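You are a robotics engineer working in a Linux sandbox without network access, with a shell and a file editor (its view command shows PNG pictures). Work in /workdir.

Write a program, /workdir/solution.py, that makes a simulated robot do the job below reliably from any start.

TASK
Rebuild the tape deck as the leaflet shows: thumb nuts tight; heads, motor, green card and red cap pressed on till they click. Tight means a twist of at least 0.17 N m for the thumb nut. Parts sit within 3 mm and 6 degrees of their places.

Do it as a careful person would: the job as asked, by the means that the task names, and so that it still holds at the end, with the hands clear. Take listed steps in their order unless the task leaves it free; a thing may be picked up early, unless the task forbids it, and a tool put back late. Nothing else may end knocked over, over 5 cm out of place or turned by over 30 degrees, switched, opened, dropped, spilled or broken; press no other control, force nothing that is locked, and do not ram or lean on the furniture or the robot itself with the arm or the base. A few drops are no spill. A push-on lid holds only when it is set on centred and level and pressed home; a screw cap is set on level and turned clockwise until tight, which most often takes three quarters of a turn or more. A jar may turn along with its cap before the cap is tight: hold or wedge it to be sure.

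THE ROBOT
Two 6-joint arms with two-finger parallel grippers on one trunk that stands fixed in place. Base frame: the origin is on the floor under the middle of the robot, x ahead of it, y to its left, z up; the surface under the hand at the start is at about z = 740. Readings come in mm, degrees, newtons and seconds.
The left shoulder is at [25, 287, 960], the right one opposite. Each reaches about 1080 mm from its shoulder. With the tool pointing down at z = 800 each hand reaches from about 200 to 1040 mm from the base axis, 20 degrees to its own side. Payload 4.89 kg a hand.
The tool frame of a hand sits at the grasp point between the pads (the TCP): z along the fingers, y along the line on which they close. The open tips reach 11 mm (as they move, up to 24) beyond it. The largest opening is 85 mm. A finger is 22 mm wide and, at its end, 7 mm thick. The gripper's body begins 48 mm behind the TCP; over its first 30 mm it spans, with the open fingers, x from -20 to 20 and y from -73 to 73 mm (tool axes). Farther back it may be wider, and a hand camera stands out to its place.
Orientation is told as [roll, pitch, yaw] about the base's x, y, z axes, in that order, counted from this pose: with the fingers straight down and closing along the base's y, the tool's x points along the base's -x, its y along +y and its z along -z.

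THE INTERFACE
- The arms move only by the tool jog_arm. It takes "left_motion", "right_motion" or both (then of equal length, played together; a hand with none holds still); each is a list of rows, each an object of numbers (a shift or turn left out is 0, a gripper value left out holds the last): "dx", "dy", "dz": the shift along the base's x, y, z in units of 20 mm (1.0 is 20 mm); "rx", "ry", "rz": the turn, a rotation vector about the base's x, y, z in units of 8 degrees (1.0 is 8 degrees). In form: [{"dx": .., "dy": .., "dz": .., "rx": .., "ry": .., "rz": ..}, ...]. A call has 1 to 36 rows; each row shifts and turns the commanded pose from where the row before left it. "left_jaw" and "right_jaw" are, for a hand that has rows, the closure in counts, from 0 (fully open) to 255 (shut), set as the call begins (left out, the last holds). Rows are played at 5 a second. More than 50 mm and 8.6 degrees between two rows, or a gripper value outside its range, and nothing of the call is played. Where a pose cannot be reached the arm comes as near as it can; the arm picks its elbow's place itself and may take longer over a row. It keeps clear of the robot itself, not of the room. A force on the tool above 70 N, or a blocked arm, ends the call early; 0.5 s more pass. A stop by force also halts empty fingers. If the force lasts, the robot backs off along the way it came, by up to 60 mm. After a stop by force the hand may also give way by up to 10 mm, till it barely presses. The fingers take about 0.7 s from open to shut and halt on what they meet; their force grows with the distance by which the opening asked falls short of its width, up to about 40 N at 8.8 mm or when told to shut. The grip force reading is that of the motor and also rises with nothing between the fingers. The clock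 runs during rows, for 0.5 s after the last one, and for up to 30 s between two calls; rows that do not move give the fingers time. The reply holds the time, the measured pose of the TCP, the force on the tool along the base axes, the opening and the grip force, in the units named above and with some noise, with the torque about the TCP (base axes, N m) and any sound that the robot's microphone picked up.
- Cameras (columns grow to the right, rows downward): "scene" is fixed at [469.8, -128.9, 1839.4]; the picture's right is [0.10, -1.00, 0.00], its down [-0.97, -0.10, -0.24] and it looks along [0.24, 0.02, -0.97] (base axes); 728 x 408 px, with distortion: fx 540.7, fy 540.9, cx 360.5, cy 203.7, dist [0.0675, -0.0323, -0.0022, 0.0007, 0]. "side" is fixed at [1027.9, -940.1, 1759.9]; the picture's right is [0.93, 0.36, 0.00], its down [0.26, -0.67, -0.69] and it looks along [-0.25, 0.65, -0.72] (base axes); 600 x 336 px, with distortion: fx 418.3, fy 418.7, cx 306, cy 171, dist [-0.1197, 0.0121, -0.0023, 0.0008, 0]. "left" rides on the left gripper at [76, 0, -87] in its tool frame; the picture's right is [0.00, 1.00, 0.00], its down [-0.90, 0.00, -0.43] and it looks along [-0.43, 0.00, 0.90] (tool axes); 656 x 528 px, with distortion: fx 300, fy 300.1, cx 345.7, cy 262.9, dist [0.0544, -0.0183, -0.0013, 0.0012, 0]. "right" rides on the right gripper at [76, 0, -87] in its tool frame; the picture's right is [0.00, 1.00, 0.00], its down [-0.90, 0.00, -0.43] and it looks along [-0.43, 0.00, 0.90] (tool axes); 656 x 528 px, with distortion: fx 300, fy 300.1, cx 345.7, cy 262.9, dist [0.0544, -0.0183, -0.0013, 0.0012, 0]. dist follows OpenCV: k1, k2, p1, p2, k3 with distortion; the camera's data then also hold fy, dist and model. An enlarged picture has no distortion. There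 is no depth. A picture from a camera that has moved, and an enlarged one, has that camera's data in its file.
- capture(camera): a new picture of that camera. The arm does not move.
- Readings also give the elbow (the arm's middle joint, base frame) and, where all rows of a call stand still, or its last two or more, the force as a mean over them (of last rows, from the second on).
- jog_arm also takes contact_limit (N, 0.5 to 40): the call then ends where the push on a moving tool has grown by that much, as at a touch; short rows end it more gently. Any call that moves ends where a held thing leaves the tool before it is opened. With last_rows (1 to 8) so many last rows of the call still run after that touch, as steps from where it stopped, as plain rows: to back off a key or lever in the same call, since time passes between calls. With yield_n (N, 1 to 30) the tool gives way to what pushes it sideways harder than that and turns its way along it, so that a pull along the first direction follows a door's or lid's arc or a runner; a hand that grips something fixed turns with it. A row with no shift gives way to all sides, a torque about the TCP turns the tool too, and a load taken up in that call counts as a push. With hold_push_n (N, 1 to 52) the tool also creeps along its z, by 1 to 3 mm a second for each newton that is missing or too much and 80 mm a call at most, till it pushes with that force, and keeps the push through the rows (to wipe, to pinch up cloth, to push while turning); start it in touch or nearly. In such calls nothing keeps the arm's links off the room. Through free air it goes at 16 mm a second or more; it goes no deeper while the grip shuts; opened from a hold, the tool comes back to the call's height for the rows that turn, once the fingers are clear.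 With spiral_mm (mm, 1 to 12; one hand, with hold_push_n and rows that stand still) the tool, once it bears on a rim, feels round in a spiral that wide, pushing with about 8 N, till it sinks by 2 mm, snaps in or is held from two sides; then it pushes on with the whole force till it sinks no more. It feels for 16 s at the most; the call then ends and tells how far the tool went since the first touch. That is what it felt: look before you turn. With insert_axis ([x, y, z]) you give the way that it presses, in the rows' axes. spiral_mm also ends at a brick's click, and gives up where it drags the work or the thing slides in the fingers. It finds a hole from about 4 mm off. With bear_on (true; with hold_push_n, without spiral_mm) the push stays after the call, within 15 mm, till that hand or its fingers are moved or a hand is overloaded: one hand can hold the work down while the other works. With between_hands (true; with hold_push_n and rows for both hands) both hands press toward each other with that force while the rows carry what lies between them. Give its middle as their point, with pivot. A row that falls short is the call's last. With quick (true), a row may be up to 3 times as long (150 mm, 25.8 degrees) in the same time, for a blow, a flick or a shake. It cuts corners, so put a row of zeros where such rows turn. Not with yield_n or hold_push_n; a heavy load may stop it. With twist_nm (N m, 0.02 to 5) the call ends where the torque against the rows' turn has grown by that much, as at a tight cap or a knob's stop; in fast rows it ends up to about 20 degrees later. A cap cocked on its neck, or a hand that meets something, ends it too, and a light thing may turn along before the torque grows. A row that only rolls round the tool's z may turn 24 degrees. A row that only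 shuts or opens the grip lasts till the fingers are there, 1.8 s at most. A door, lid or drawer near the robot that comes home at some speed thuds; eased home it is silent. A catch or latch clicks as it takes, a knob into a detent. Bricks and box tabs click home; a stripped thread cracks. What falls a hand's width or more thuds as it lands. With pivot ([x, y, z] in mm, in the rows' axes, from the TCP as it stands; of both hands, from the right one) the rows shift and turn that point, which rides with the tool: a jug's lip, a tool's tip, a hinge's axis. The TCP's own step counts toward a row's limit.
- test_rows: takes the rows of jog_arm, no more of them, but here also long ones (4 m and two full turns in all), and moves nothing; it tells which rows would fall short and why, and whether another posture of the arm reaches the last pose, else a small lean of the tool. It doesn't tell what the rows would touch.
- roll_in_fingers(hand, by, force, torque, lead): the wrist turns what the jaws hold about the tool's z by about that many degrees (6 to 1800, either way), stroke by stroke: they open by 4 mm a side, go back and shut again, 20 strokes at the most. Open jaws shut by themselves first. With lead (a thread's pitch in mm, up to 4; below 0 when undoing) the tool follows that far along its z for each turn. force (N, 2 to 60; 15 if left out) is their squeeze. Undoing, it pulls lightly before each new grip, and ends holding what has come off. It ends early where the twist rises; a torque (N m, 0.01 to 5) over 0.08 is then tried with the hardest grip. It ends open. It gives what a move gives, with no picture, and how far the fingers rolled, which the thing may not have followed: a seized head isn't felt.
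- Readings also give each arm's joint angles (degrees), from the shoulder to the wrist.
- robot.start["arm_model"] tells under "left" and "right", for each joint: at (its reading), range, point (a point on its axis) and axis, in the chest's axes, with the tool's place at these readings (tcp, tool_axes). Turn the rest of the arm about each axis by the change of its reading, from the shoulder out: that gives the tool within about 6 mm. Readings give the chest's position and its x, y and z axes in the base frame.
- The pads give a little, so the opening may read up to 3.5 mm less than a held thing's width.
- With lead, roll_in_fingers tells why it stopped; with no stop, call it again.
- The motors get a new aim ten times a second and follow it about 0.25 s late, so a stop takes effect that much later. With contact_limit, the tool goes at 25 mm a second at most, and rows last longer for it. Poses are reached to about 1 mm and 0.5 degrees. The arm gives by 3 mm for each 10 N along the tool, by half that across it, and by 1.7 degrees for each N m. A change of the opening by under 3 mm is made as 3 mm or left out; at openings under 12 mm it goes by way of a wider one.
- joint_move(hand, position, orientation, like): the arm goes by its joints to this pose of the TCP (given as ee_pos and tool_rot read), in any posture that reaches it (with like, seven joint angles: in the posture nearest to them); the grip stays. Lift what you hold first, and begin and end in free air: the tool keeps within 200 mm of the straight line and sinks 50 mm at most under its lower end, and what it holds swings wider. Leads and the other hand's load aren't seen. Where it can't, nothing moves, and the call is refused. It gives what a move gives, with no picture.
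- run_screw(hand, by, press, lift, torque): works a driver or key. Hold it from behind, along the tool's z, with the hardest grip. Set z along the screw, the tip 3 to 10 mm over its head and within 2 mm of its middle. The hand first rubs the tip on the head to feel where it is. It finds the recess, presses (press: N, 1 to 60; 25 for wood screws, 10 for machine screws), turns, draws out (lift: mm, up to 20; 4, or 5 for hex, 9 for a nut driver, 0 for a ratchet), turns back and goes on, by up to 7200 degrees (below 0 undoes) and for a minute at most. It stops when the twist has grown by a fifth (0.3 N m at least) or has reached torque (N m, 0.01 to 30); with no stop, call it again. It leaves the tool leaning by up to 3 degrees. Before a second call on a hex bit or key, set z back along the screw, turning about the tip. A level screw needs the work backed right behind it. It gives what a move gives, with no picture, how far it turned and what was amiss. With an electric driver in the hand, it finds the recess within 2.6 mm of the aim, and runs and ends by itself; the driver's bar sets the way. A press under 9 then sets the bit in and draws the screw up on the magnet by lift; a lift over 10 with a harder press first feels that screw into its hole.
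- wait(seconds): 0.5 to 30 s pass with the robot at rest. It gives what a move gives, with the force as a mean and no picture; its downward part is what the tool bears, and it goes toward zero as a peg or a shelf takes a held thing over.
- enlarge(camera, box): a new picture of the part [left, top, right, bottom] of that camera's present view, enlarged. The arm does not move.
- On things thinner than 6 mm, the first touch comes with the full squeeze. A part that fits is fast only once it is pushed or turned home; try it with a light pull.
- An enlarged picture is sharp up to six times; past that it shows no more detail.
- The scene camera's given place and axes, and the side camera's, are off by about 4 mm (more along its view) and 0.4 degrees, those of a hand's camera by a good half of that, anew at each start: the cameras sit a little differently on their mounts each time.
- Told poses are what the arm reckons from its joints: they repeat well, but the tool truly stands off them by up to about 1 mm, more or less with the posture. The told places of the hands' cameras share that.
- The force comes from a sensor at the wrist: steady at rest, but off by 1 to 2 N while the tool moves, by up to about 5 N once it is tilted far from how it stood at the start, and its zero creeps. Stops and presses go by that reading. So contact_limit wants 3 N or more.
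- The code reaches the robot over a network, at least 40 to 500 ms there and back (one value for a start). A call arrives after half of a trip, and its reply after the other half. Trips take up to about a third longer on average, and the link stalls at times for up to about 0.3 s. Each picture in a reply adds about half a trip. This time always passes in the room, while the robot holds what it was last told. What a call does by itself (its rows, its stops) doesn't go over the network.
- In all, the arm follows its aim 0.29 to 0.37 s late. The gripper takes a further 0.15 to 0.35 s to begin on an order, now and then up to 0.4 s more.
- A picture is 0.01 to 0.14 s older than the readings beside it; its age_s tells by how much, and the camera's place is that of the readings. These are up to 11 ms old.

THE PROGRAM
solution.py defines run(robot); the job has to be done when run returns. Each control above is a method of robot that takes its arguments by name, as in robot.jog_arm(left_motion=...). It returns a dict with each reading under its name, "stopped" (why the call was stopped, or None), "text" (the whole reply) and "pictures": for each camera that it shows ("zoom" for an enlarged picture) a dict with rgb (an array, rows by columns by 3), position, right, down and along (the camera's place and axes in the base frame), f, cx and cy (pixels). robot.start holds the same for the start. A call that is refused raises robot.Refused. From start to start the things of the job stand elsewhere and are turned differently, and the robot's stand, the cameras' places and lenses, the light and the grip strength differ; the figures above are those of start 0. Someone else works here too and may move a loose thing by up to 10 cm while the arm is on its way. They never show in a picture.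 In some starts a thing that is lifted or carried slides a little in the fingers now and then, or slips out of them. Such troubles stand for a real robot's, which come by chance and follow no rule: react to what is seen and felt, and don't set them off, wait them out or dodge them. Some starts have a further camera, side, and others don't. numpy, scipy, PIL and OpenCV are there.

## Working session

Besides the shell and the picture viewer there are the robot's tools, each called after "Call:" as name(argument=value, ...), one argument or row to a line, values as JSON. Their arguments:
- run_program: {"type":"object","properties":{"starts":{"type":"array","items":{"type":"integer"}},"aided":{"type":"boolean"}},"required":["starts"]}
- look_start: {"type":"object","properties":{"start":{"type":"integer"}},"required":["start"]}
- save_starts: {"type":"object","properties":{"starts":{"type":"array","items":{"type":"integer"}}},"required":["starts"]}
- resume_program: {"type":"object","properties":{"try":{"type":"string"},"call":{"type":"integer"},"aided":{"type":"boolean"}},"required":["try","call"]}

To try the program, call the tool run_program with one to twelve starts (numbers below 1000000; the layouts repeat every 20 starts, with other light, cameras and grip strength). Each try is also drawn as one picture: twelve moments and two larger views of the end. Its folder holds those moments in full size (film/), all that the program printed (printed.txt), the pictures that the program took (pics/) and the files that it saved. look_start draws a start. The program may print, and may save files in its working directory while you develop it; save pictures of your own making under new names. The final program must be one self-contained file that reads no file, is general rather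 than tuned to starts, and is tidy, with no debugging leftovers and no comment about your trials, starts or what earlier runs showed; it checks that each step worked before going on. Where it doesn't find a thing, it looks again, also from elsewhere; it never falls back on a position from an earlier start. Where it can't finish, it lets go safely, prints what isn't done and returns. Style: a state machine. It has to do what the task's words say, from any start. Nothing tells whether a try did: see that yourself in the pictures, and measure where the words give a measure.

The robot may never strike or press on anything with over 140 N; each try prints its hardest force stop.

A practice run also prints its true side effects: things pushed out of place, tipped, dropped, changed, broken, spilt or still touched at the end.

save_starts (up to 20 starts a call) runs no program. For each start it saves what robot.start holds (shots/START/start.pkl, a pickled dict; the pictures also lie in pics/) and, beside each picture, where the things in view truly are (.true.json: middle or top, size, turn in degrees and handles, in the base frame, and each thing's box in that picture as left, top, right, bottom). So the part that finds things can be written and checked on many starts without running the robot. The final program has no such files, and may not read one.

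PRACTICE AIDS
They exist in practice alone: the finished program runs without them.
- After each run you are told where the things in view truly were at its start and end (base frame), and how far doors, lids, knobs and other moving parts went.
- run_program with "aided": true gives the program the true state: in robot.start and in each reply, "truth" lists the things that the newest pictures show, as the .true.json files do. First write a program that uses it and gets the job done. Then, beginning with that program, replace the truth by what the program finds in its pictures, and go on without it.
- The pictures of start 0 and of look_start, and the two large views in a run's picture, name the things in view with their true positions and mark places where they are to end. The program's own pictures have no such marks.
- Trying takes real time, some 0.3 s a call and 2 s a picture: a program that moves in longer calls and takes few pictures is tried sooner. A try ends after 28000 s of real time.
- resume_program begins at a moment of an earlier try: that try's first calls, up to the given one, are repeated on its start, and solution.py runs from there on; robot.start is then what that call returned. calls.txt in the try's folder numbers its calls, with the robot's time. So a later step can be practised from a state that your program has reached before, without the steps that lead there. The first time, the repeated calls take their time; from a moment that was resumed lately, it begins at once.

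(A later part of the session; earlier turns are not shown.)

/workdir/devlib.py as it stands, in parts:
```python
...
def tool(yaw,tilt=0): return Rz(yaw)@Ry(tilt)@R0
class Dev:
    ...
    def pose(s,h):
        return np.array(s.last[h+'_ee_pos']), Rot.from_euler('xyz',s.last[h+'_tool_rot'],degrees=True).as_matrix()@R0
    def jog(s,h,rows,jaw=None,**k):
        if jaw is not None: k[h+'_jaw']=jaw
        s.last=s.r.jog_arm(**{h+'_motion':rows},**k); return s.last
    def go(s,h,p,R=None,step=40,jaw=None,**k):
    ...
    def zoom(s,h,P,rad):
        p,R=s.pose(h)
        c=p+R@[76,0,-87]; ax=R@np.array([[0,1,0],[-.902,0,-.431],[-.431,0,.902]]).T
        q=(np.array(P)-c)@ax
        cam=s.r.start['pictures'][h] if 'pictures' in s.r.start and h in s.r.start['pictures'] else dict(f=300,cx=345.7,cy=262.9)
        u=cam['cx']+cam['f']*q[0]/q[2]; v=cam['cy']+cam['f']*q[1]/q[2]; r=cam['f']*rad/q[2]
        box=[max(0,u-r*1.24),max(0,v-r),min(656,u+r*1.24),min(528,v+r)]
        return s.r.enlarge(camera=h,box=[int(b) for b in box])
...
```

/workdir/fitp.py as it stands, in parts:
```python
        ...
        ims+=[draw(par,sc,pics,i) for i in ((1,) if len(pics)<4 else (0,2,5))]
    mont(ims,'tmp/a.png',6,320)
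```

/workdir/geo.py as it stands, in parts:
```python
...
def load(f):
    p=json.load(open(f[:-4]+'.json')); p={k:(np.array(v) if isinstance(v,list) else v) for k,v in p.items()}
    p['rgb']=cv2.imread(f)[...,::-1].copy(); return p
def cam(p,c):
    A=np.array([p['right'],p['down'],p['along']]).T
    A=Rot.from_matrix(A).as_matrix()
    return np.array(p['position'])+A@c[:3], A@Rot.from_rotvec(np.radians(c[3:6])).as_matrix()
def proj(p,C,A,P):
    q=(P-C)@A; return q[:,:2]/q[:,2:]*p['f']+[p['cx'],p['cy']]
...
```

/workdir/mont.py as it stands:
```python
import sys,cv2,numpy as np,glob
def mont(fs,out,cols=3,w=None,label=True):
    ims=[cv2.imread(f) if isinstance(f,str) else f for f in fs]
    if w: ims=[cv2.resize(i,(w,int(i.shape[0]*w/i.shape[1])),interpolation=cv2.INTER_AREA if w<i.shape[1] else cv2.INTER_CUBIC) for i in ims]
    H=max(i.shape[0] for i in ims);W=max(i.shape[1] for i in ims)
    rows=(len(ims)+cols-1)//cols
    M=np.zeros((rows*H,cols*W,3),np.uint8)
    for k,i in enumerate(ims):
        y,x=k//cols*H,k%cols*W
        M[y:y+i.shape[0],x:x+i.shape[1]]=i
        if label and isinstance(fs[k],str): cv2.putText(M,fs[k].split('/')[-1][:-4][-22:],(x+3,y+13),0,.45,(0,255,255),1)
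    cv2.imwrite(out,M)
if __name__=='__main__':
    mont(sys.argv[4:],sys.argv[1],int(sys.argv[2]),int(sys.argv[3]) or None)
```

```bash
cd /workdir
cat > solution.py <<'E'
import sys; sys.path.insert(0,'/workdir')
from devlib import *
def run(robot):
    D=Dev(robot);h='left';log=[]
    D.go(h,[550,200,850],tool(0),jaw=200)
    D.go('right',[550,-200,900],tool(90,0)); D.go('right',[550,-180,930],tool(90,-60))
    def snap(P,rad):
        r=D.jog(h,[{}]*2);p=D.zoom('right',P,rad)['pictures']['zoom'];log.append((D.pose('left'),r['left_opening'],r['left_joint angles'],p))
    D.go('right',[550,-150,900],tool(90,-75))
    snap([550,200,950],150);snap([500,250,1000],300)
    D.go(h,[550,200,850],tool(90),jaw=200);snap([550,200,930],120);snap([550,200,870],60)
    D.go(h,[550,200,850],tool(90),jaw=0);snap([550,200,930],120)
    D.go(h,[550,200,850],tool(90),jaw=120);snap([550,200,930],120)
    D.go('right',[550,-300,1000],tool(0));D.go('right',[450,-600,1000],tool(0))
    for y,yaw in((300,0),(100,0),(450,-50)):
        D.go(h,[640,y,1100],tool(yaw,-15));r=D.jog(h,[{}]*2);log.append((D.pose('left'),0,0,robot.enlarge(camera=h,box=[0,0,656,528])['pictures']['zoom']))
    pickle.dump(log,open('log.pkl','wb'))
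E
```

```text
(no output)
```

Call:
run_program(
  starts=[19],
)

```text
start 19: the program ran to its end; ended at 43 s after 30 calls; force stops 0; side effects: none; picture: runs/008_start19/film.png
truly, at the start (base frame, mm): deck chassis middle [627.0, 98.0, 779.0], turned -90.0 degrees; dull drum half middle [694.0, 509.0, 752.0], turned 174.0 degrees; shiny drum half middle [604.0, -166.0, 751.0], turned -3.0 degrees; large cam gear middle [482.0, 425.0, 749.0], turned 45.0 degrees; reel table middle [476.0, -91.0, 751.0], turned -141.0 degrees; reel table middle [590.0, 458.0, 751.0], turned -59.0 degrees; idler gear middle [821.0, -203.0, 748.0], turned -169.0 degrees; small gear middle [487.0, 218.0, 748.0], turned -170.0 degrees; guide roller middle [538.0, -366.0, 750.0], turned 66.0 degrees; guide roller middle [473.0, 108.0, 750.0], turned 18.0 degrees; pinch roller middle [386.0, -82.0, 751.0], turned -113.0 degrees; bridge bar middle [436.0, 129.0, 744.0], turned -89.0 degrees; roller cap middle [362.0, 303.0, 745.0], turned 25.0 degrees; loading motor middle [495.0, -267.0, 752.0], turned 61.0 degrees; erase head middle [473.0, 300.0, 747.0], turned 1.0 degrees; audio head middle [443.0, -171.0, 748.0], turned -10.0 degrees
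truly, at the end (base frame, mm): deck chassis middle [627.0, 98.0, 779.0], turned -90.0 degrees; dull drum half middle [694.0, 509.0, 752.0], turned 174.0 degrees; shiny drum half middle [604.0, -166.0, 751.0], turned -3.0 degrees; large cam gear middle [482.0, 425.0, 749.0], turned 45.0 degrees; reel table middle [476.0, -91.0, 751.0], turned -141.0 degrees; reel table middle [590.0, 458.0, 751.0], turned -59.0 degrees; idler gear middle [821.0, -203.0, 748.0], turned -169.0 degrees; small gear middle [487.0, 218.0, 748.0], turned -170.0 degrees; guide roller middle [538.0, -366.0, 750.0], turned 66.0 degrees; guide roller middle [473.0, 108.0, 750.0], turned 18.0 degrees; pinch roller middle [386.0, -82.0, 751.0], turned -113.0 degrees; bridge bar middle [436.0, 129.0, 744.0], turned -89.0 degrees; roller cap middle [362.0, 303.0, 745.0], turned 25.0 degrees; loading motor middle [495.0, -267.0, 752.0], turned 61.0 degrees; erase head middle [473.0, 300.0, 747.0], turned 1.0 degrees; audio head middle [443.0, -171.0, 748.0], turned -10.0 degrees
```

```bash
cd /workdir; python3 - <<'E'
from geo import *
from mont import mont
L=pickle.load(open('runs/008_start19/log.pkl','rb'))
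ims=[]
for k,(ax,half,z0,z1) in zip(range(6),[(0,150,-260,40),(0,350,-560,140),(1,100,-170,30),(1,50,-70,30),(1,100,-170,30),(1,100,-170,30)]):
    (P,R),op,q,p=L[k];n=600
    a=np.linspace(-half,half,n);z=np.linspace(z0,z1,n);A_,Z=np.meshgrid(a,z)
    Q=np.zeros((n*n,3));Q[:,ax]=A_.ravel();Q[:,2]=Z.ravel()
    C,A=cam(p,np.zeros(6));uv=proj(p,C,A,Q@R.T+P).reshape(n,n,2).astype('f')
    im=cv2.remap((255*(p['rgb'][...,::-1]/255.)**.55).astype('u1'),uv[...,0],uv[...,1],cv2.INTER_LINEAR)
    st=100 if half>200 else 50 if half>120 else 20 if half>60 else 10
    for v in range(-600,600,st):
        x=int((v+half)/(2*half)*n);y=int((v-z0)/(z1-z0)*n)
        im[:,x:x+1][::3]=(0,0,255) if 0<=x<n else im[:,x:x+1][::3]; 
        if 0<=y<n: im[y:y+1,::3]=(0,0,255)
        cv2.putText(im,str(v),(x,12),0,.4,(0,255,255));cv2.putText(im,str(v),(0,y),0,.4,(0,255,255))
    ims.append(im)
mont(ims,'tmp/a.png',3)
mont([l[3]['rgb'][...,::-1].copy() for l in L[6:]],'tmp/b.png',3)
E
```

```text
(no output)
```

View /workdir/tmp/a.png

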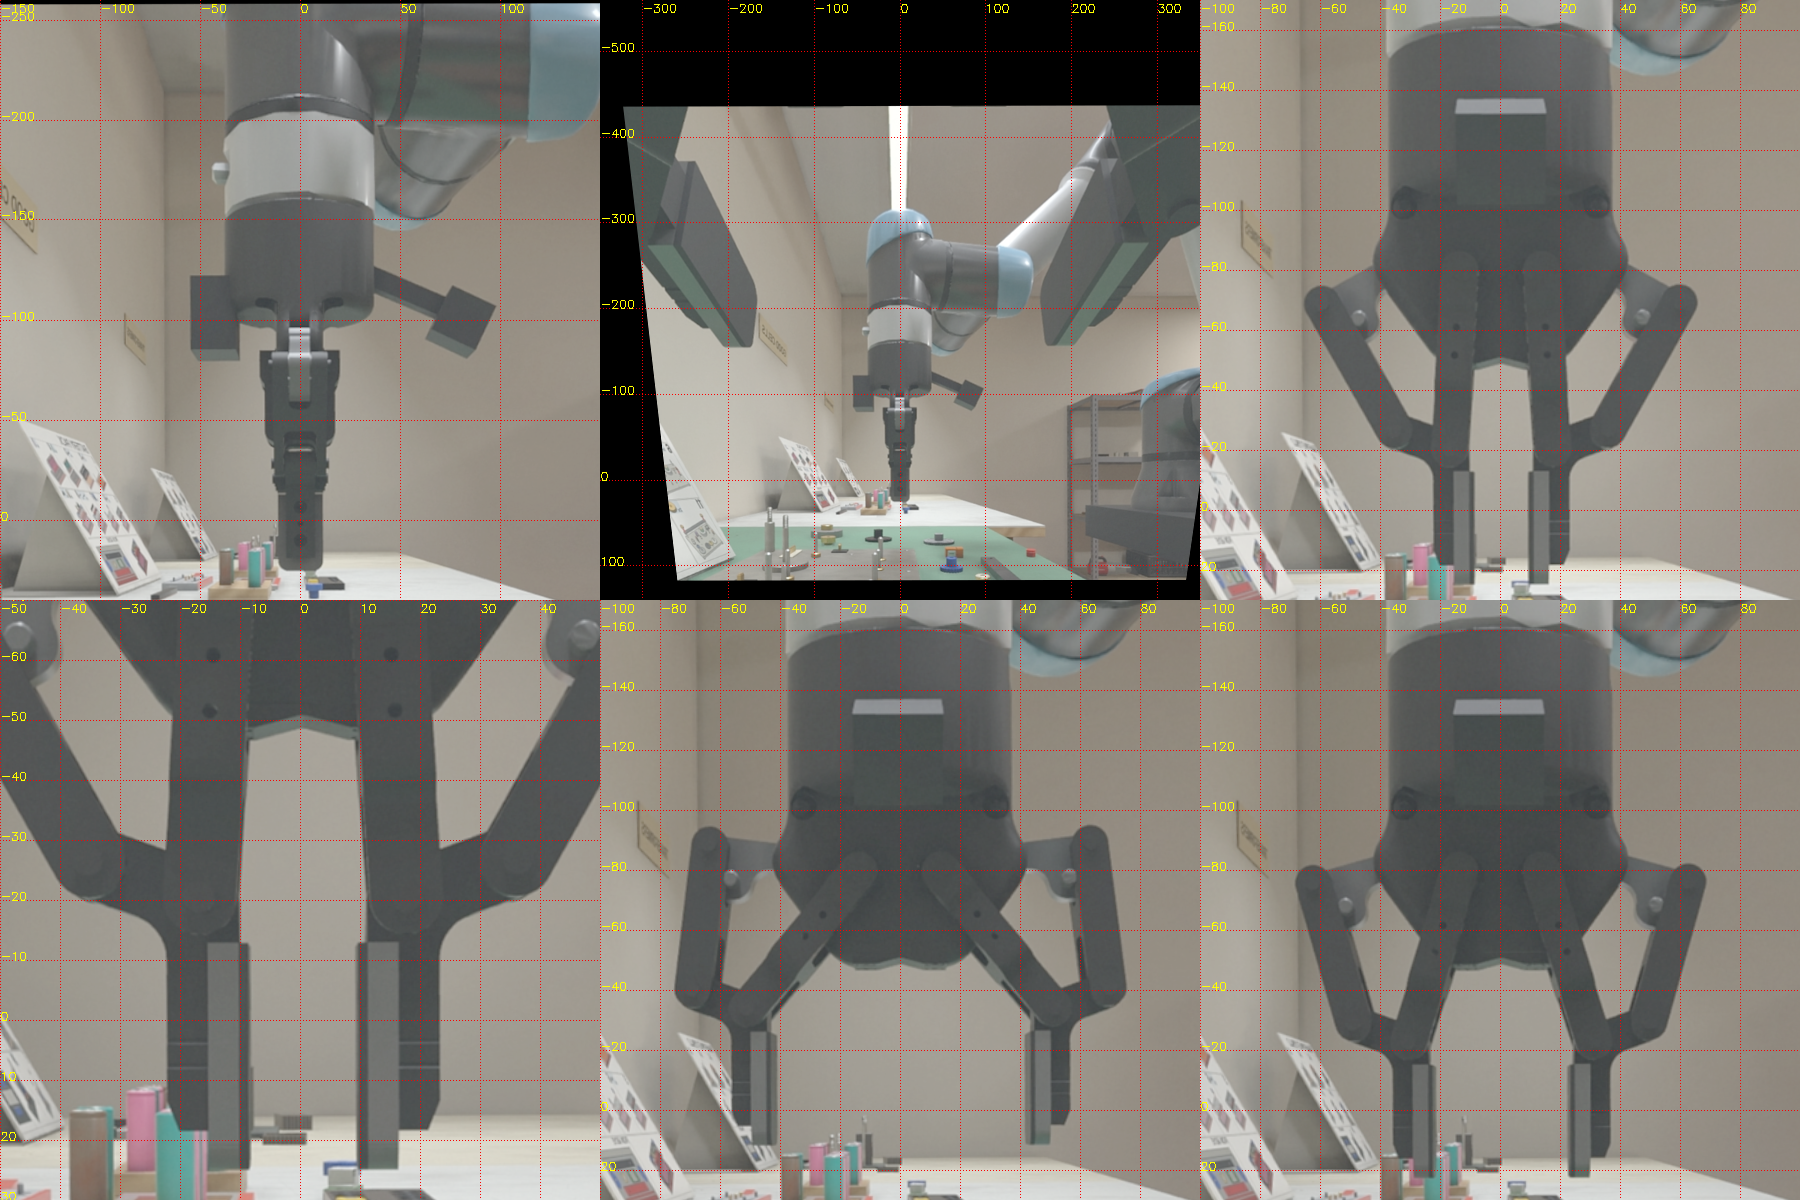

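View /workdir/tmp/b.png

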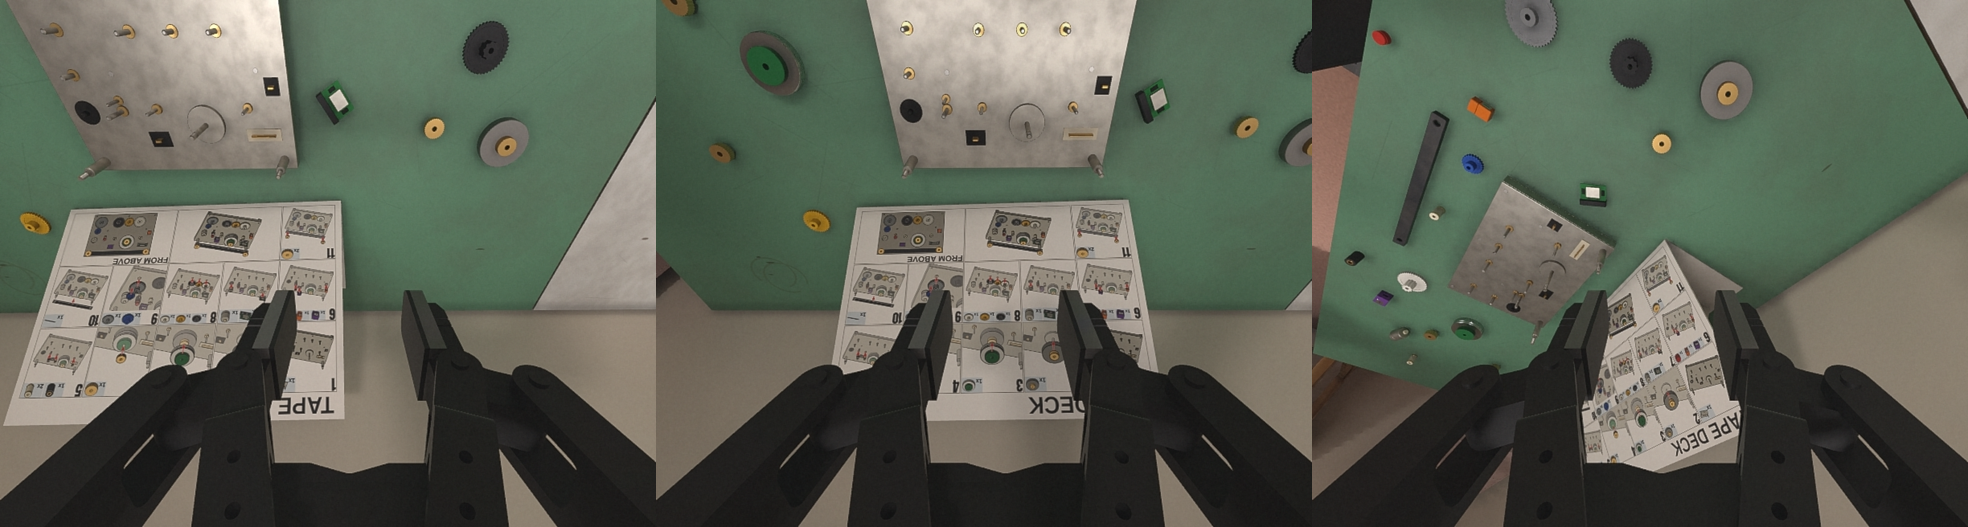

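```bash
cd /workdir
python3 - <<'E'
from geo import *
L=pickle.load(open('runs/008_start19/log.pkl','rb'));pics=[l[3] for l in L[6:]]
c=np.array([-.16,2.08,-.03,.05,-.23,.09])
def hit(p,uv,z):
    C,A=cam(p,c);d=A@[(uv[0]-p['cx'])/p['f'],(uv[1]-p['cy'])/p['f'],1];return C+d*(z-C[2])/d[2]
for i,uv in((0,(341,202)),(0,(72,209)),(1,(473,200)),(1,(200,207)),(2,(353,240))): print([hit(pics[i],uv,z).round(1) for z in(740,745)])
for z in range(900,1020,10): print(z,hit(pics[0],(344,418),z).round(),np.linalg.norm(hit(pics[0],(344,418),z)-hit(pics[0],(4,425),z)).round())
E
```

```text
[array([785.4, 290.8, 740. ]), array([782.5, 290.9, 745. ])]
[array([ 795.8, -132.1,  740. ]), array([ 792.8, -127.1,  745. ])]
[array([783.2, 294. , 740. ]), array([780.4, 291.7, 745. ])]
[array([ 795.3, -132.8,  740. ]), array([ 792.4, -130. ,  745. ])]
[array([783.7, 287.3, 740. ]), array([781.3, 290. , 745. ])]
900 [1177.  292.  900.] 689.0
910 [1154.  293.  910.] 663.0
920 [1130.  293.  920.] 637.0
930 [1106.  293.  930.] 611.0
940 [1082.  293.  940.] 585.0
950 [1058.  294.  950.] 559.0
960 [1034.  294.  960.] 533.0
970 [1011.  294.  970.] 507.0
980 [987. 294. 980.] 481.0
990 [963. 295. 990.] 455.0
1000 [ 939.  295. 1000.] 429.0
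1010 [ 915.  295. 1010.] 403.0
```

```bash
cd /workdir
mkdir -p src; cat > src/10_base.py <<'E'
"""Rebuilds the tape deck that the leaflet shows.

The hand cameras survey the table. Every thing is located by fitting the edges of a small 3-D
model to enlarged pictures. A state machine then takes the leaflet's steps in order: it finds the
part, stands it up or hands it over by way of the table if need be, measures how it sits in the
fingers, sets it on its pin, presses or screws it home and looks whether it is in place.
Lengths are in mm, angles in degrees, poses are 4 x 4 matrices in the base frame.
"""
from dataclasses import dataclass, field

import cv2
import numpy as np
from scipy.spatial.transform import Rotation

HANDS = ("left", "right")
TABLE = 740.0
PLATE = 24.0
UP = np.array([0.0, 0.0, 1.0])


# ---------------------------------------------------------------- poses

def turn(axis, degrees):
    """A pose that turns about the named axis or about a unit vector."""
    axis = np.eye(3)["xyz".index(axis)] if isinstance(axis, str) else axis
    pose = np.eye(4)
    pose[:3, :3] = cv2.Rodrigues(np.radians(degrees) * np.asarray(axis, float))[0]
    return pose


def spin(vector):
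    """A pose that turns by a rotation vector."""
    return turn(vector, 1.0)


def shift(*offset):
    pose = np.eye(4)
    pose[:3, 3] = offset
    return pose


def placed(pose, position):
    """The same orientation at another position."""
    pose = pose.copy()
    pose[:3, 3] = position
    return pose


def raised(pose, height):
    return shift(0, 0, height) @ pose


def inverse(pose):
    back = np.eye(4)
    back[:3, :3] = pose[:3, :3].T
    back[:3, 3] = -pose[:3, 3] @ pose[:3, :3]
    return back


def apply(pose, points):
    return np.asarray(points, float) @ pose[:3, :3].T + pose[:3, 3]


def rotation_between(start, end):
    """The rotation vector, in base axes, that turns one pose's axes into the other's."""
    return Rotation.from_matrix(end[:3, :3] @ start[:3, :3].T).as_rotvec(degrees=True)


def distance(a, b):
    """The level distance between two positions."""
    return float(np.hypot(a[0] - b[0], a[1] - b[1]))


def wrap(degrees):
    return (degrees + 180.0) % 360.0 - 180.0


def heading(vector):
    return float(np.degrees(np.arctan2(vector[1], vector[0])))


def lean_of(axis):
    """The rotation vector that tips the vertical over into the given unit vector."""
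    side = np.hypot(axis[0], axis[1])
    angle = np.degrees(np.arctan2(side, axis[2]))
    return np.array([-axis[1], axis[0], 0.0]) * angle / max(side, 1e-9)


FINGERS_DOWN = turn("y", 180)


def tool_pose(position, yaw, lean=0.0):
    """Fingers down, turned by yaw, their tips swung away from the camera's side by lean."""
    return placed(turn("z", yaw) @ turn("y", -lean) @ FINGERS_DOWN, position)


# ---------------------------------------------------------------- shapes

class Shape:
    """Upright cylinders (x, y, r, z0, z1) and boxes (x0, x1, y0, y1, z0, z1), with rings
    (x, y, r, z) and flat frames (given as boxes) drawn on them."""

    def __init__(self, cylinders=(), boxes=(), rings=(), frames=(), step=1.0):
        self.cylinders = np.array(cylinders, float).reshape(-1, 5)
        self.boxes = np.array(boxes, float).reshape(-1, 3, 2)
        self.step = step
        rims = [[self._circle(x, y, r, z) for z in ends] for x, y, r, *ends in cylinders]
        corners = [np.array(np.meshgrid(*box)).reshape(3, -1).T for box in self.boxes]
        self.solids = [np.vstack([rim[0] for rim in pair]) for pair in rims] + corners
        self.outline = np.vstack(self.solids)
        self.middle = (self.outline.min(0) + self.outline.max(0)) / 2
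        self.radius = float(np.linalg.norm(self.outline - self.middle, axis=1).max())
        edges = [rim for pair in rims for rim in pair] + [self._circle(*ring) for ring in rings]
        for box in (*boxes, *frames):
            edges += self._box_edges(np.reshape(box, (3, 2)))
        self._points, self._tangents = (np.vstack(part) for part in zip(*edges))

    def _circle(self, x, y, r, z):
        angle = np.linspace(0, 2 * np.pi, max(16, int(2 * np.pi * r / self.step)), endpoint=False)
        cos, sin = np.cos(angle), np.sin(angle)
        return np.c_[x + r * cos, y + r * sin, z + 0 * cos], np.c_[-sin, cos, 0 * cos]

    def _line(self, start, end):
        run = np.subtract(end, start)
        length = np.linalg.norm(run)
        count = int(length / self.step)
        share = (np.arange(count)[:, None] + 1) / (count + 1)
        return start + share * run, np.tile(run / length, (count, 1))

    def _box_edges(self, box):
        corners = np.unique(np.array(np.meshgrid(*box)).reshape(3, -1).T, axis=0)
        return [self._line(a, b) for i, a in enumerate(corners) for b in corners[:i]
                if np.count_nonzero(a != b) == 1]

    def edges(self, eye):
        """Points and tangents of the edges that are in sight from the eye."""
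        edges = [(self._points, self._tangents)]
        for x, y, r, z0, z1 in self.cylinders:
            away = np.hypot(eye[0] - x, eye[1] - y)
            if away > r and z1 - z0 > 2 * self.step:
                towards = np.arctan2(eye[1] - y, eye[0] - x)
                for angle in towards + np.array([-1, 1]) * np.arccos(r / away):
                    side = x + r * np.cos(angle), y + r * np.sin(angle)
                    edges.append(self._line(np.array([*side, z0]), np.array([*side, z1])))
        points, tangents = (np.vstack(part) for part in zip(*edges))
        seen = ~self.hides(points, eye)
        return points[seen], tangents[seen]

    def hides(self, points, eye, grow=-0.12):
        """Which of the points lie behind one of the solids, seen from the eye."""
        start, ray = points[:, None], (eye - points + 1e-9)[:, None]
        low = (self.boxes[..., 0] - grow - start) / ray
        high = (self.boxes[..., 1] + grow - start) / ray
        enter, leave = np.minimum(low, high).max(2), np.maximum(low, high).min(2)
        hidden = (np.maximum(enter, 0) < leave).any(1)
        x, y, r, z0, z1 = self.cylinders.T
        dx, dy = start[..., 0] - x, start[..., 1] - y
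        a, b = ray[..., 0] ** 2 + ray[..., 1] ** 2, dx * ray[..., 0] + dy * ray[..., 1]
        root = np.sqrt(np.maximum(b * b - a * (dx * dx + dy * dy - (r + grow) ** 2), 0))
        low, high = ((z - start[..., 2]) / ray[..., 2] for z in (z0 - grow, z1 + grow))
        enter = np.maximum((-b - root) / a, np.minimum(low, high))
        leave = np.minimum((-b + root) / a, np.maximum(low, high))
        return hidden | (np.maximum(enter, 0) < leave).any(1)


def block(half_x, half_y, z0, z1, x=0.0, y=0.0):
    return x - half_x, x + half_x, y - half_y, y + half_y, z0, z1

E
cat > src/20_things.py <<'E'

# ---------------------------------------------------------------- the deck and its parts

def wheel(radius, thickness, hub, height, bore):
    return Shape([(0, 0, radius, 0, thickness), (0, 0, hub, thickness, height)],
                 rings=[(0, 0, bore, height), (0, 0, bore, 0)], step=max(0.8, radius / 20))


def roller(radius, height, *rings):
    return Shape([(0, 0, radius, 0, height)],
                 rings=[(0, 0, r, z) for r in rings for z in (0, height)], step=0.6)


def head(half_width, window):
    faces = [block(window, 0, 12.5, 21.8, y=y) for y in (-8, 8)]
    return Shape(boxes=[block(half_width - 0.15, 7.85, 0, 24.7)], step=0.8,
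                 frames=[block(half_width - 0.15, 7.85, 9.4, 9.4), block(4, 2.2, 0, 0), *faces])


def pin(x, y, radius, top, collar):
    return [(x, y, 5.4, 0, collar), (x, y, radius, collar, top - 1)]


# The deck's frame lies in the middle of its plate, x to the right and y towards the two posts.
DECK = Shape(
    cylinders=[*pin(-84, 18, 2, 27.3, 5), *pin(24, 18, 2, 27.3, 5), *pin(66, 20, 2.5, 32.4, 3.5),
               *pin(66, 8.5, 1.8, 23.7, 2), *pin(104, -17.3, 2.5, 19.5, 1.6),
               *pin(98, -58, 2.5, 20.5, 1.6), *pin(-66, -56, 2.5, 24.5, 1.6),
               *pin(-21, -56, 2.5, 19.5, 1.6), *pin(24, -56, 2.5, 24.5, 1.6),
               (-30, 36, 21.2, 0, 5.1), (-30, 36, 2.95, 5.1, 51),
               (110, 22, 13.4, 0, 1.1), (110, 22, 2.9, 1.1, 7.5),
               (-119, 82, 6, 0, 34.8), (-119, 82, 2.95, 34.8, 53),
               (119, 82, 6, 0, 34.8), (119, 82, 2.95, 34.8, 53)],
    boxes=[block(134.4, 94.4, -8, -0.6),
           block(12.4, 9.4, 0, 1.1, 34, 54), block(3.5, 1.4, 1.1, 8.2, 34, 54),
           block(8.4, 9.4, 0, 1.1, -116, -4), block(3.5, 1.4, 1.1, 8.2, -116, -4),
           block(21.4, 7.4, 0, 1.1, -98, 50), block(15, 1.1, 1.1, 6.8, -98, 50)],
    step=2.0)

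# The leaflet's frame lies in the middle of its lower edge; the sheet runs up along x.
LEAFLET = Shape(boxes=[(0, 297, -210, 210, -1, 0)], step=6.0)
LEAFLET_LEAN = 60.0


@dataclass(eq=False)
class Kind:
    """A kind of part. Its frame lies in the middle of its foot, with z up as it is mounted."""
    name: str
    shape: Shape
    round: bool = True


DULL_DRUM = Kind("dull drum half", wheel(30.8, 14, 11.7, 24, 3.3))
SHINY_DRUM = Kind("shiny drum half", wheel(30.8, 14, 19, 23, 3.3))
NUT = Kind("thumb nut", Shape([(0, 0, 6, 0, 5), (0, 0, 12.5, 5, 14)], rings=[(0, 0, 3.35, 14)]))
PINCH_ROLLER = Kind("pinch roller", roller(8.5, 21.9, 2.9, 5))
GUIDE_ROLLER = Kind("guide roller", roller(6.5, 20.7, 2.33))
AUDIO_HEAD = Kind("audio head", head(11, 6.5), False)
ERASE_HEAD = Kind("erase head", head(7, 4.3), False)
CAP = Kind("red cap", roller(6.45, 10.2))
CARD = Kind("green card", Shape(
    boxes=[block(19.8, 5.9, 0, 8.1), block(19, 0.8, 8.1, 29.3), block(9.8, 4, 13.5, 26.4),
           block(2.5, 2, 16, 24.9, -14.5), block(2.5, 2, 16, 24.9, 14.5)]), False)
MOTOR = Kind("motor", Shape([(0, 0, 12.1, 0, 26), (0, 0, 4.5, 29.2, 32.7)],
                            rings=[(0, 0, 3.2, 0), (0, 0, 12.1, 8.8)]))
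BLACK_REEL = Kind("black reel table", wheel(23.8, 5, 8.4, 21, 2.83))
WHITE_REEL = Kind("white reel table", wheel(23.8, 5, 8.4, 21, 2.83))
IDLER = Kind("idler gear", wheel(18.8, 5, 7.05, 16, 2.83))
SMALL_GEAR = Kind("small gear", wheel(12.7, 5, 6.4, 16, 2.83))
CAM_GEAR = Kind("large cam gear", wheel(25.7, 5, 8, 17, 2.83))
BAR = Kind("bridge bar", Shape(boxes=[block(129.7, 8.8, 0, 9)], step=2.0,
                               rings=[(x, 0, r, 9) for x in (-119, 119) for r in (3.4, 4.2)]), False)

E
cat > src/30_vision.py <<'E'

# ---------------------------------------------------------------- seeing

def fingertip(opening):
    """How far the tips reach beyond the TCP."""
    return float(np.interp(opening, [0, 18, 31, 45, 58, 72, 85],
                           [23.4, 23.2, 22.6, 21.0, 18.7, 14.9, 10.2]))


def gripper_boxes(opening):
    """The fingers, their links and the palm, in the tool's frame."""
    tip, gap = fingertip(opening), opening / 2
    boxes = [(-20, 20, -45, 45, -95, -48)]
    for half, y0, y1, z0, z1 in ((11, gap, gap + 7, tip - 37.5, tip),
                                 (9, gap + 7, gap + 13.5, tip - 40, tip - 5.5),
                                 (19, gap, gap + 34, tip - 62, tip - 38),
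                                 (19, min(gap, 20), 76, -95, tip - 62)):
        boxes += [(-half, half, y0, y1, z0, z1), (-half, half, -y1, -y0, z0, z1)]
    return boxes


class View:
    """An enlarged picture from a hand's camera, with the hand as it stood."""

    def __init__(self, picture, tool, mount, opening):
        self.rgb = np.asarray(picture["rgb"], np.float32)
        self.image = cv2.GaussianBlur(np.sqrt(self.rgb + 4), (0, 0), 0.8)
        self.size = np.array(self.rgb.shape[1::-1])
        self.focal = picture["f"]
        self.centre = np.array([picture["cx"], picture["cy"]])
        self.tool = tool
        self.gripper = Shape(boxes=gripper_boxes(opening), step=20.0)
        self.mount_on(mount)

    def mount_on(self, mount):
        self.camera = self.tool @ mount
        self.eye = self.camera[:3, 3]
        self._responses = {}

    def project(self, points):
        """Pixels of points in the base frame, and their depths."""
        local = (points - self.eye) @ self.camera[:3, :3]
        depth = np.maximum(local[..., 2], 1e-3)
        return local[..., :2] / depth[..., None] * self.focal + self.centre, depth

    def ray(self, pixel):
        return self.camera[:3, :3] @ np.append((pixel - self.centre) / self.focal, 1.0)

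    def inside(self, pixels, border=3):
        return ((pixels > border) & (pixels < self.size - 1 - border)).all(-1)

    def unblocked(self, points, others=()):
        """Which points neither the gripper nor the other (shape, pose) pairs hide."""
        free = np.ones(len(points), bool)
        for shape, pose in ((self.gripper, self.tool), *others):
            back = inverse(pose)
            free &= ~shape.hides(apply(back, points), apply(back, self.eye), 0.6)
        return free

    def edges(self, shape, pose, others=()):
        """The shape's edge points in sight: places, pixels, normals in the picture, depths."""
        points, tangents = shape.edges(apply(inverse(pose), self.eye))
        points, ahead = apply(pose, points), apply(pose, points + 0.1 * tangents)
        pixels, depth = self.project(points)
        along = self.project(ahead)[0] - pixels
        length = np.linalg.norm(along, axis=1) + 1e-9
        keep = self.inside(pixels) & (length * depth > 0.03 * self.focal)
        keep[keep] = self.unblocked(points[keep], others)
        normals = np.c_[-along[:, 1], along[:, 0]] / length[:, None]
        return points[keep], pixels[keep], normals[keep], depth[keep]

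    def nearest_edges(self, pixels, normals, reach):
        """Along each normal, the offset and the contrast of the likeliest edge within reach."""
        offsets = np.arange(-reach - 2, reach + 3.0)
        tangents = np.c_[-normals[:, 1], normals[:, 0]]
        profile = 0
        for aside in (-1.5, 0.0, 1.5):
            at = (pixels + aside * tangents)[:, None] + offsets[:, None] * normals[:, None]
            profile = profile + cv2.remap(self.image, at.astype(np.float32), None, cv2.INTER_LINEAR,
                                          borderMode=cv2.BORDER_REPLICATE) / 3
        slope = np.linalg.norm(profile[:, 2:] - profile[:, :-2], axis=2)
        offsets, inner = offsets[2:-2], slope[:, 1:-1]
        peaks = inner * ((inner >= slope[:, 2:]) & (inner > slope[:, :-2]))
        best = (np.sqrt(peaks) * np.exp(-0.5 * (offsets / (0.6 * reach)) ** 2)).argmax(1)
        row = np.arange(len(best))
        before, top, after = (slope[row, best + i] for i in range(3))
        fine = 0.5 * (before - after) / np.minimum(before - 2 * top + after, -1e-6)
        return offsets[best] + np.clip(fine, -0.5, 0.5), peaks[row, best]

    def responses(self, scale):
        """For eight directions, how much each pixel of the scaled picture looks like an edge."""
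        if scale not in self._responses:
            small = cv2.resize(self.image, None, fx=scale, fy=scale, interpolation=cv2.INTER_AREA)
            dx, dy = (cv2.Sobel(small, -1, *order, scale=0.25) for order in ((1, 0), (0, 1)))
            slopes = [np.linalg.norm(dx * np.cos(angle) + dy * np.sin(angle), axis=2)
                      for angle in np.arange(8) * np.pi / 8]
            clear = [np.maximum(slopes[i] - slopes[(i + 4) % 8] - 0.1, 0) for i in range(8)]
            self._responses[scale] = np.array([cv2.GaussianBlur(c / (c + 0.6), (0, 0), 0.8)
                                               for c in clear])
        return self._responses[scale]


def scan(view, shape, pose, reach, normal=UP, others=(), grain=0.7):
    """Slides the shape over the plane with this normal; returns the best score and its pose."""
    middle = apply(pose, shape.middle)
    centre, depth = view.project(middle)
    scale = min(1.0, float(np.ceil(10 * depth / (view.focal * grain))) / 10)
    _, pixels, normals, _ = view.edges(shape, pose, others)
    if len(pixels) < 12:
        return 0.0, pose
    span = max(1, int(reach * view.focal / depth * scale))
    responses = view.responses(scale)
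    columns, rows = np.round((pixels + 0.5) * scale - 0.5).astype(int).T
    sectors = np.round(np.arctan2(normals[:, 1], normals[:, 0]) * 8 / np.pi).astype(int) % 8
    every = max(1, len(pixels) // 160)
    steps = np.arange(-span, span + 1)
    rows = np.clip(rows[::every, None] + steps, 0, responses.shape[1] - 1)
    columns = np.clip(columns[::every, None] + steps, 0, responses.shape[2] - 1)
    scores = responses[sectors[::every, None, None], rows[:, :, None], columns[:, None]].mean(0)
    row, column = np.unravel_index(scores.argmax(), scores.shape)
    ray = view.ray(centre + np.array([steps[column], steps[row]]) / scale)
    found = view.eye + ray * ((middle - view.eye) @ normal) / (ray @ normal)
    return float(scores.max()), shift(*(found - middle)) @ pose


def edge_equations(view, shape, pose, reach, others):
    """For each edge point that has a match: its place, the direction in which a move shows in
    the picture, how far the match lies that way (mm) and a weight."""
    points, pixels, normals, depth = view.edges(shape, pose, others)
    if not len(points):
        return points, points, depth, depth
    per_mm = view.focal / depth
    offsets, contrast = view.nearest_edges(pixels, normals, max(3, int(reach * np.median(per_mm))))
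    inward = -((pixels - view.centre) * normals).sum(1) / view.focal
    directions = np.c_[normals, inward] @ view.camera[:3, :3].T
    return points, directions, offsets / per_mm, np.clip((contrast - 0.2) / 0.6, 0, 1)


def twist_rows(points, directions, frame):
    """How a shift and a turn, along and about the frame's axes, show at the edge points."""
    arms = np.radians(np.cross(points - frame[:3, 3], directions))
    return np.c_[directions @ frame[:3, :3], arms @ frame[:3, :3]]


def twisted(frame, twist):
    """The move, in the base frame, that a shift and a turn in the given frame amount to."""
    return frame @ placed(spin(twist[3:]), twist[:3]) @ inverse(frame)


def solve_robustly(rows, errors, weights, reach, spread, gone):
    """The step that best meets the edges; spread tells how far from its start each value may go."""
    stiffness = (1.0 / np.maximum(spread, 1e-4)) ** 2
    step = np.zeros(len(stiffness))
    for _ in range(6):
        trust = weights / (1 + ((errors - rows @ step) / (0.3 * reach)) ** 2)
        step = np.linalg.solve(rows.T @ (rows * trust[:, None]) + np.diag(stiffness),
                               rows.T @ (trust * errors) - stiffness * gone)
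    return step


def fit(views, shape, pose, spread, axes=np.eye(4), others=(), reaches=(2, 1.4, 1, 0.7, 0.7)):
    """Moves the shape, along and about the given axes, onto the edges in the pictures."""
    gone = np.zeros(6)
    for reach in reaches:
        frame = placed(axes, apply(pose, shape.middle))
        matches = [edge_equations(view, shape, pose, reach, others) for view in views]
        points, directions, errors, weights = (np.concatenate(part) for part in zip(*matches))
        step = solve_robustly(twist_rows(points, directions, frame), errors, weights, reach,
                              np.array(spread, float), gone)
        gone += step
        pose = twisted(frame, step) @ pose
    return pose


def support(views, shape, pose, others=(), tolerance=0.5):
    """The share of the shape's edges in sight that the pictures bear out."""
    matches = [edge_equations(view, shape, pose, 2 * tolerance, others) for view in views]
    _, _, errors, weights = (np.concatenate(part) for part in zip(*matches))
    return float((weights * (np.abs(errors) < tolerance)).sum() / max(len(errors), 30))


def calibrate(views, mount, deck):
    """Finds how the camera truly sits on the hand, from pictures of the deck from all round."""
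    spread = np.array([20, 20, 0.05, 0.02, 0.02, 5, 3, 3, 3, 0.3, 0.3, 0.3])
    gone = np.zeros(12)
    for reach in (5, 4, 3, 2, 1.4, 1, 0.7, 0.7):
        frame, equations = placed(np.eye(4), deck[:3, 3]), []
        for view in views:
            points, directions, errors, weights = edge_equations(view, DECK, deck, reach, ())
            equations.append((np.c_[twist_rows(points, directions, frame),
                                    -twist_rows(points, directions, view.camera)], errors, weights))
        step = solve_robustly(*(np.concatenate(part) for part in zip(*equations)), reach, spread, gone)
        gone += step
        deck = twisted(frame, step[:6]) @ deck
        mount = mount @ twisted(np.eye(4), step[6:])
        for view in views:
            view.mount_on(mount)
    return mount, deck

E
cat > build.sh <<'E'
cat src/*.py > sol.py
E
sh build.sh; python3 -c "import sol"
cat > solution.py <<'E'
import sys; sys.path.insert(0,'/workdir')
from devlib import *
def run(robot):
    D=Dev(robot);th=robot.start['truth'];log=dict(truth=th,survey=[],zoom=[],cal=[],leaf=[])
    c=[t for t in th if t['name']=='deck chassis'][0]['centre']
    def rec(h,r): 
        p=r['pictures']['zoom'];return (h,D.pose(h),D.last[h+'_opening'],p)
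    done=set()
    for h,s in(('left',1),('right',-1)):
        o='right' if h=='left' else 'left'
        D.go(o,[420,-s*650,1080],tool(0))
        for x,y,lean in ((500,330,0),(780,330,0),(790,420,20),(690,40,0),(500,40,0)):
            D.go(h,[x,s*y,1080],tool(0,-lean));r=D.jog(h,[{}])
            for box in([0,0,370,298],[286,0,656,298]): log['survey'].append(rec(h,robot.enlarge(camera=h,box=box)))
            if (x,y)==(690,40) and h=='left': log['leaf'].append(rec(h,robot.enlarge(camera=h,box=[100,130,560,500])))
    pickle.dump(log,open('log.pkl','wb'))
E
```

```text
(no output)
```

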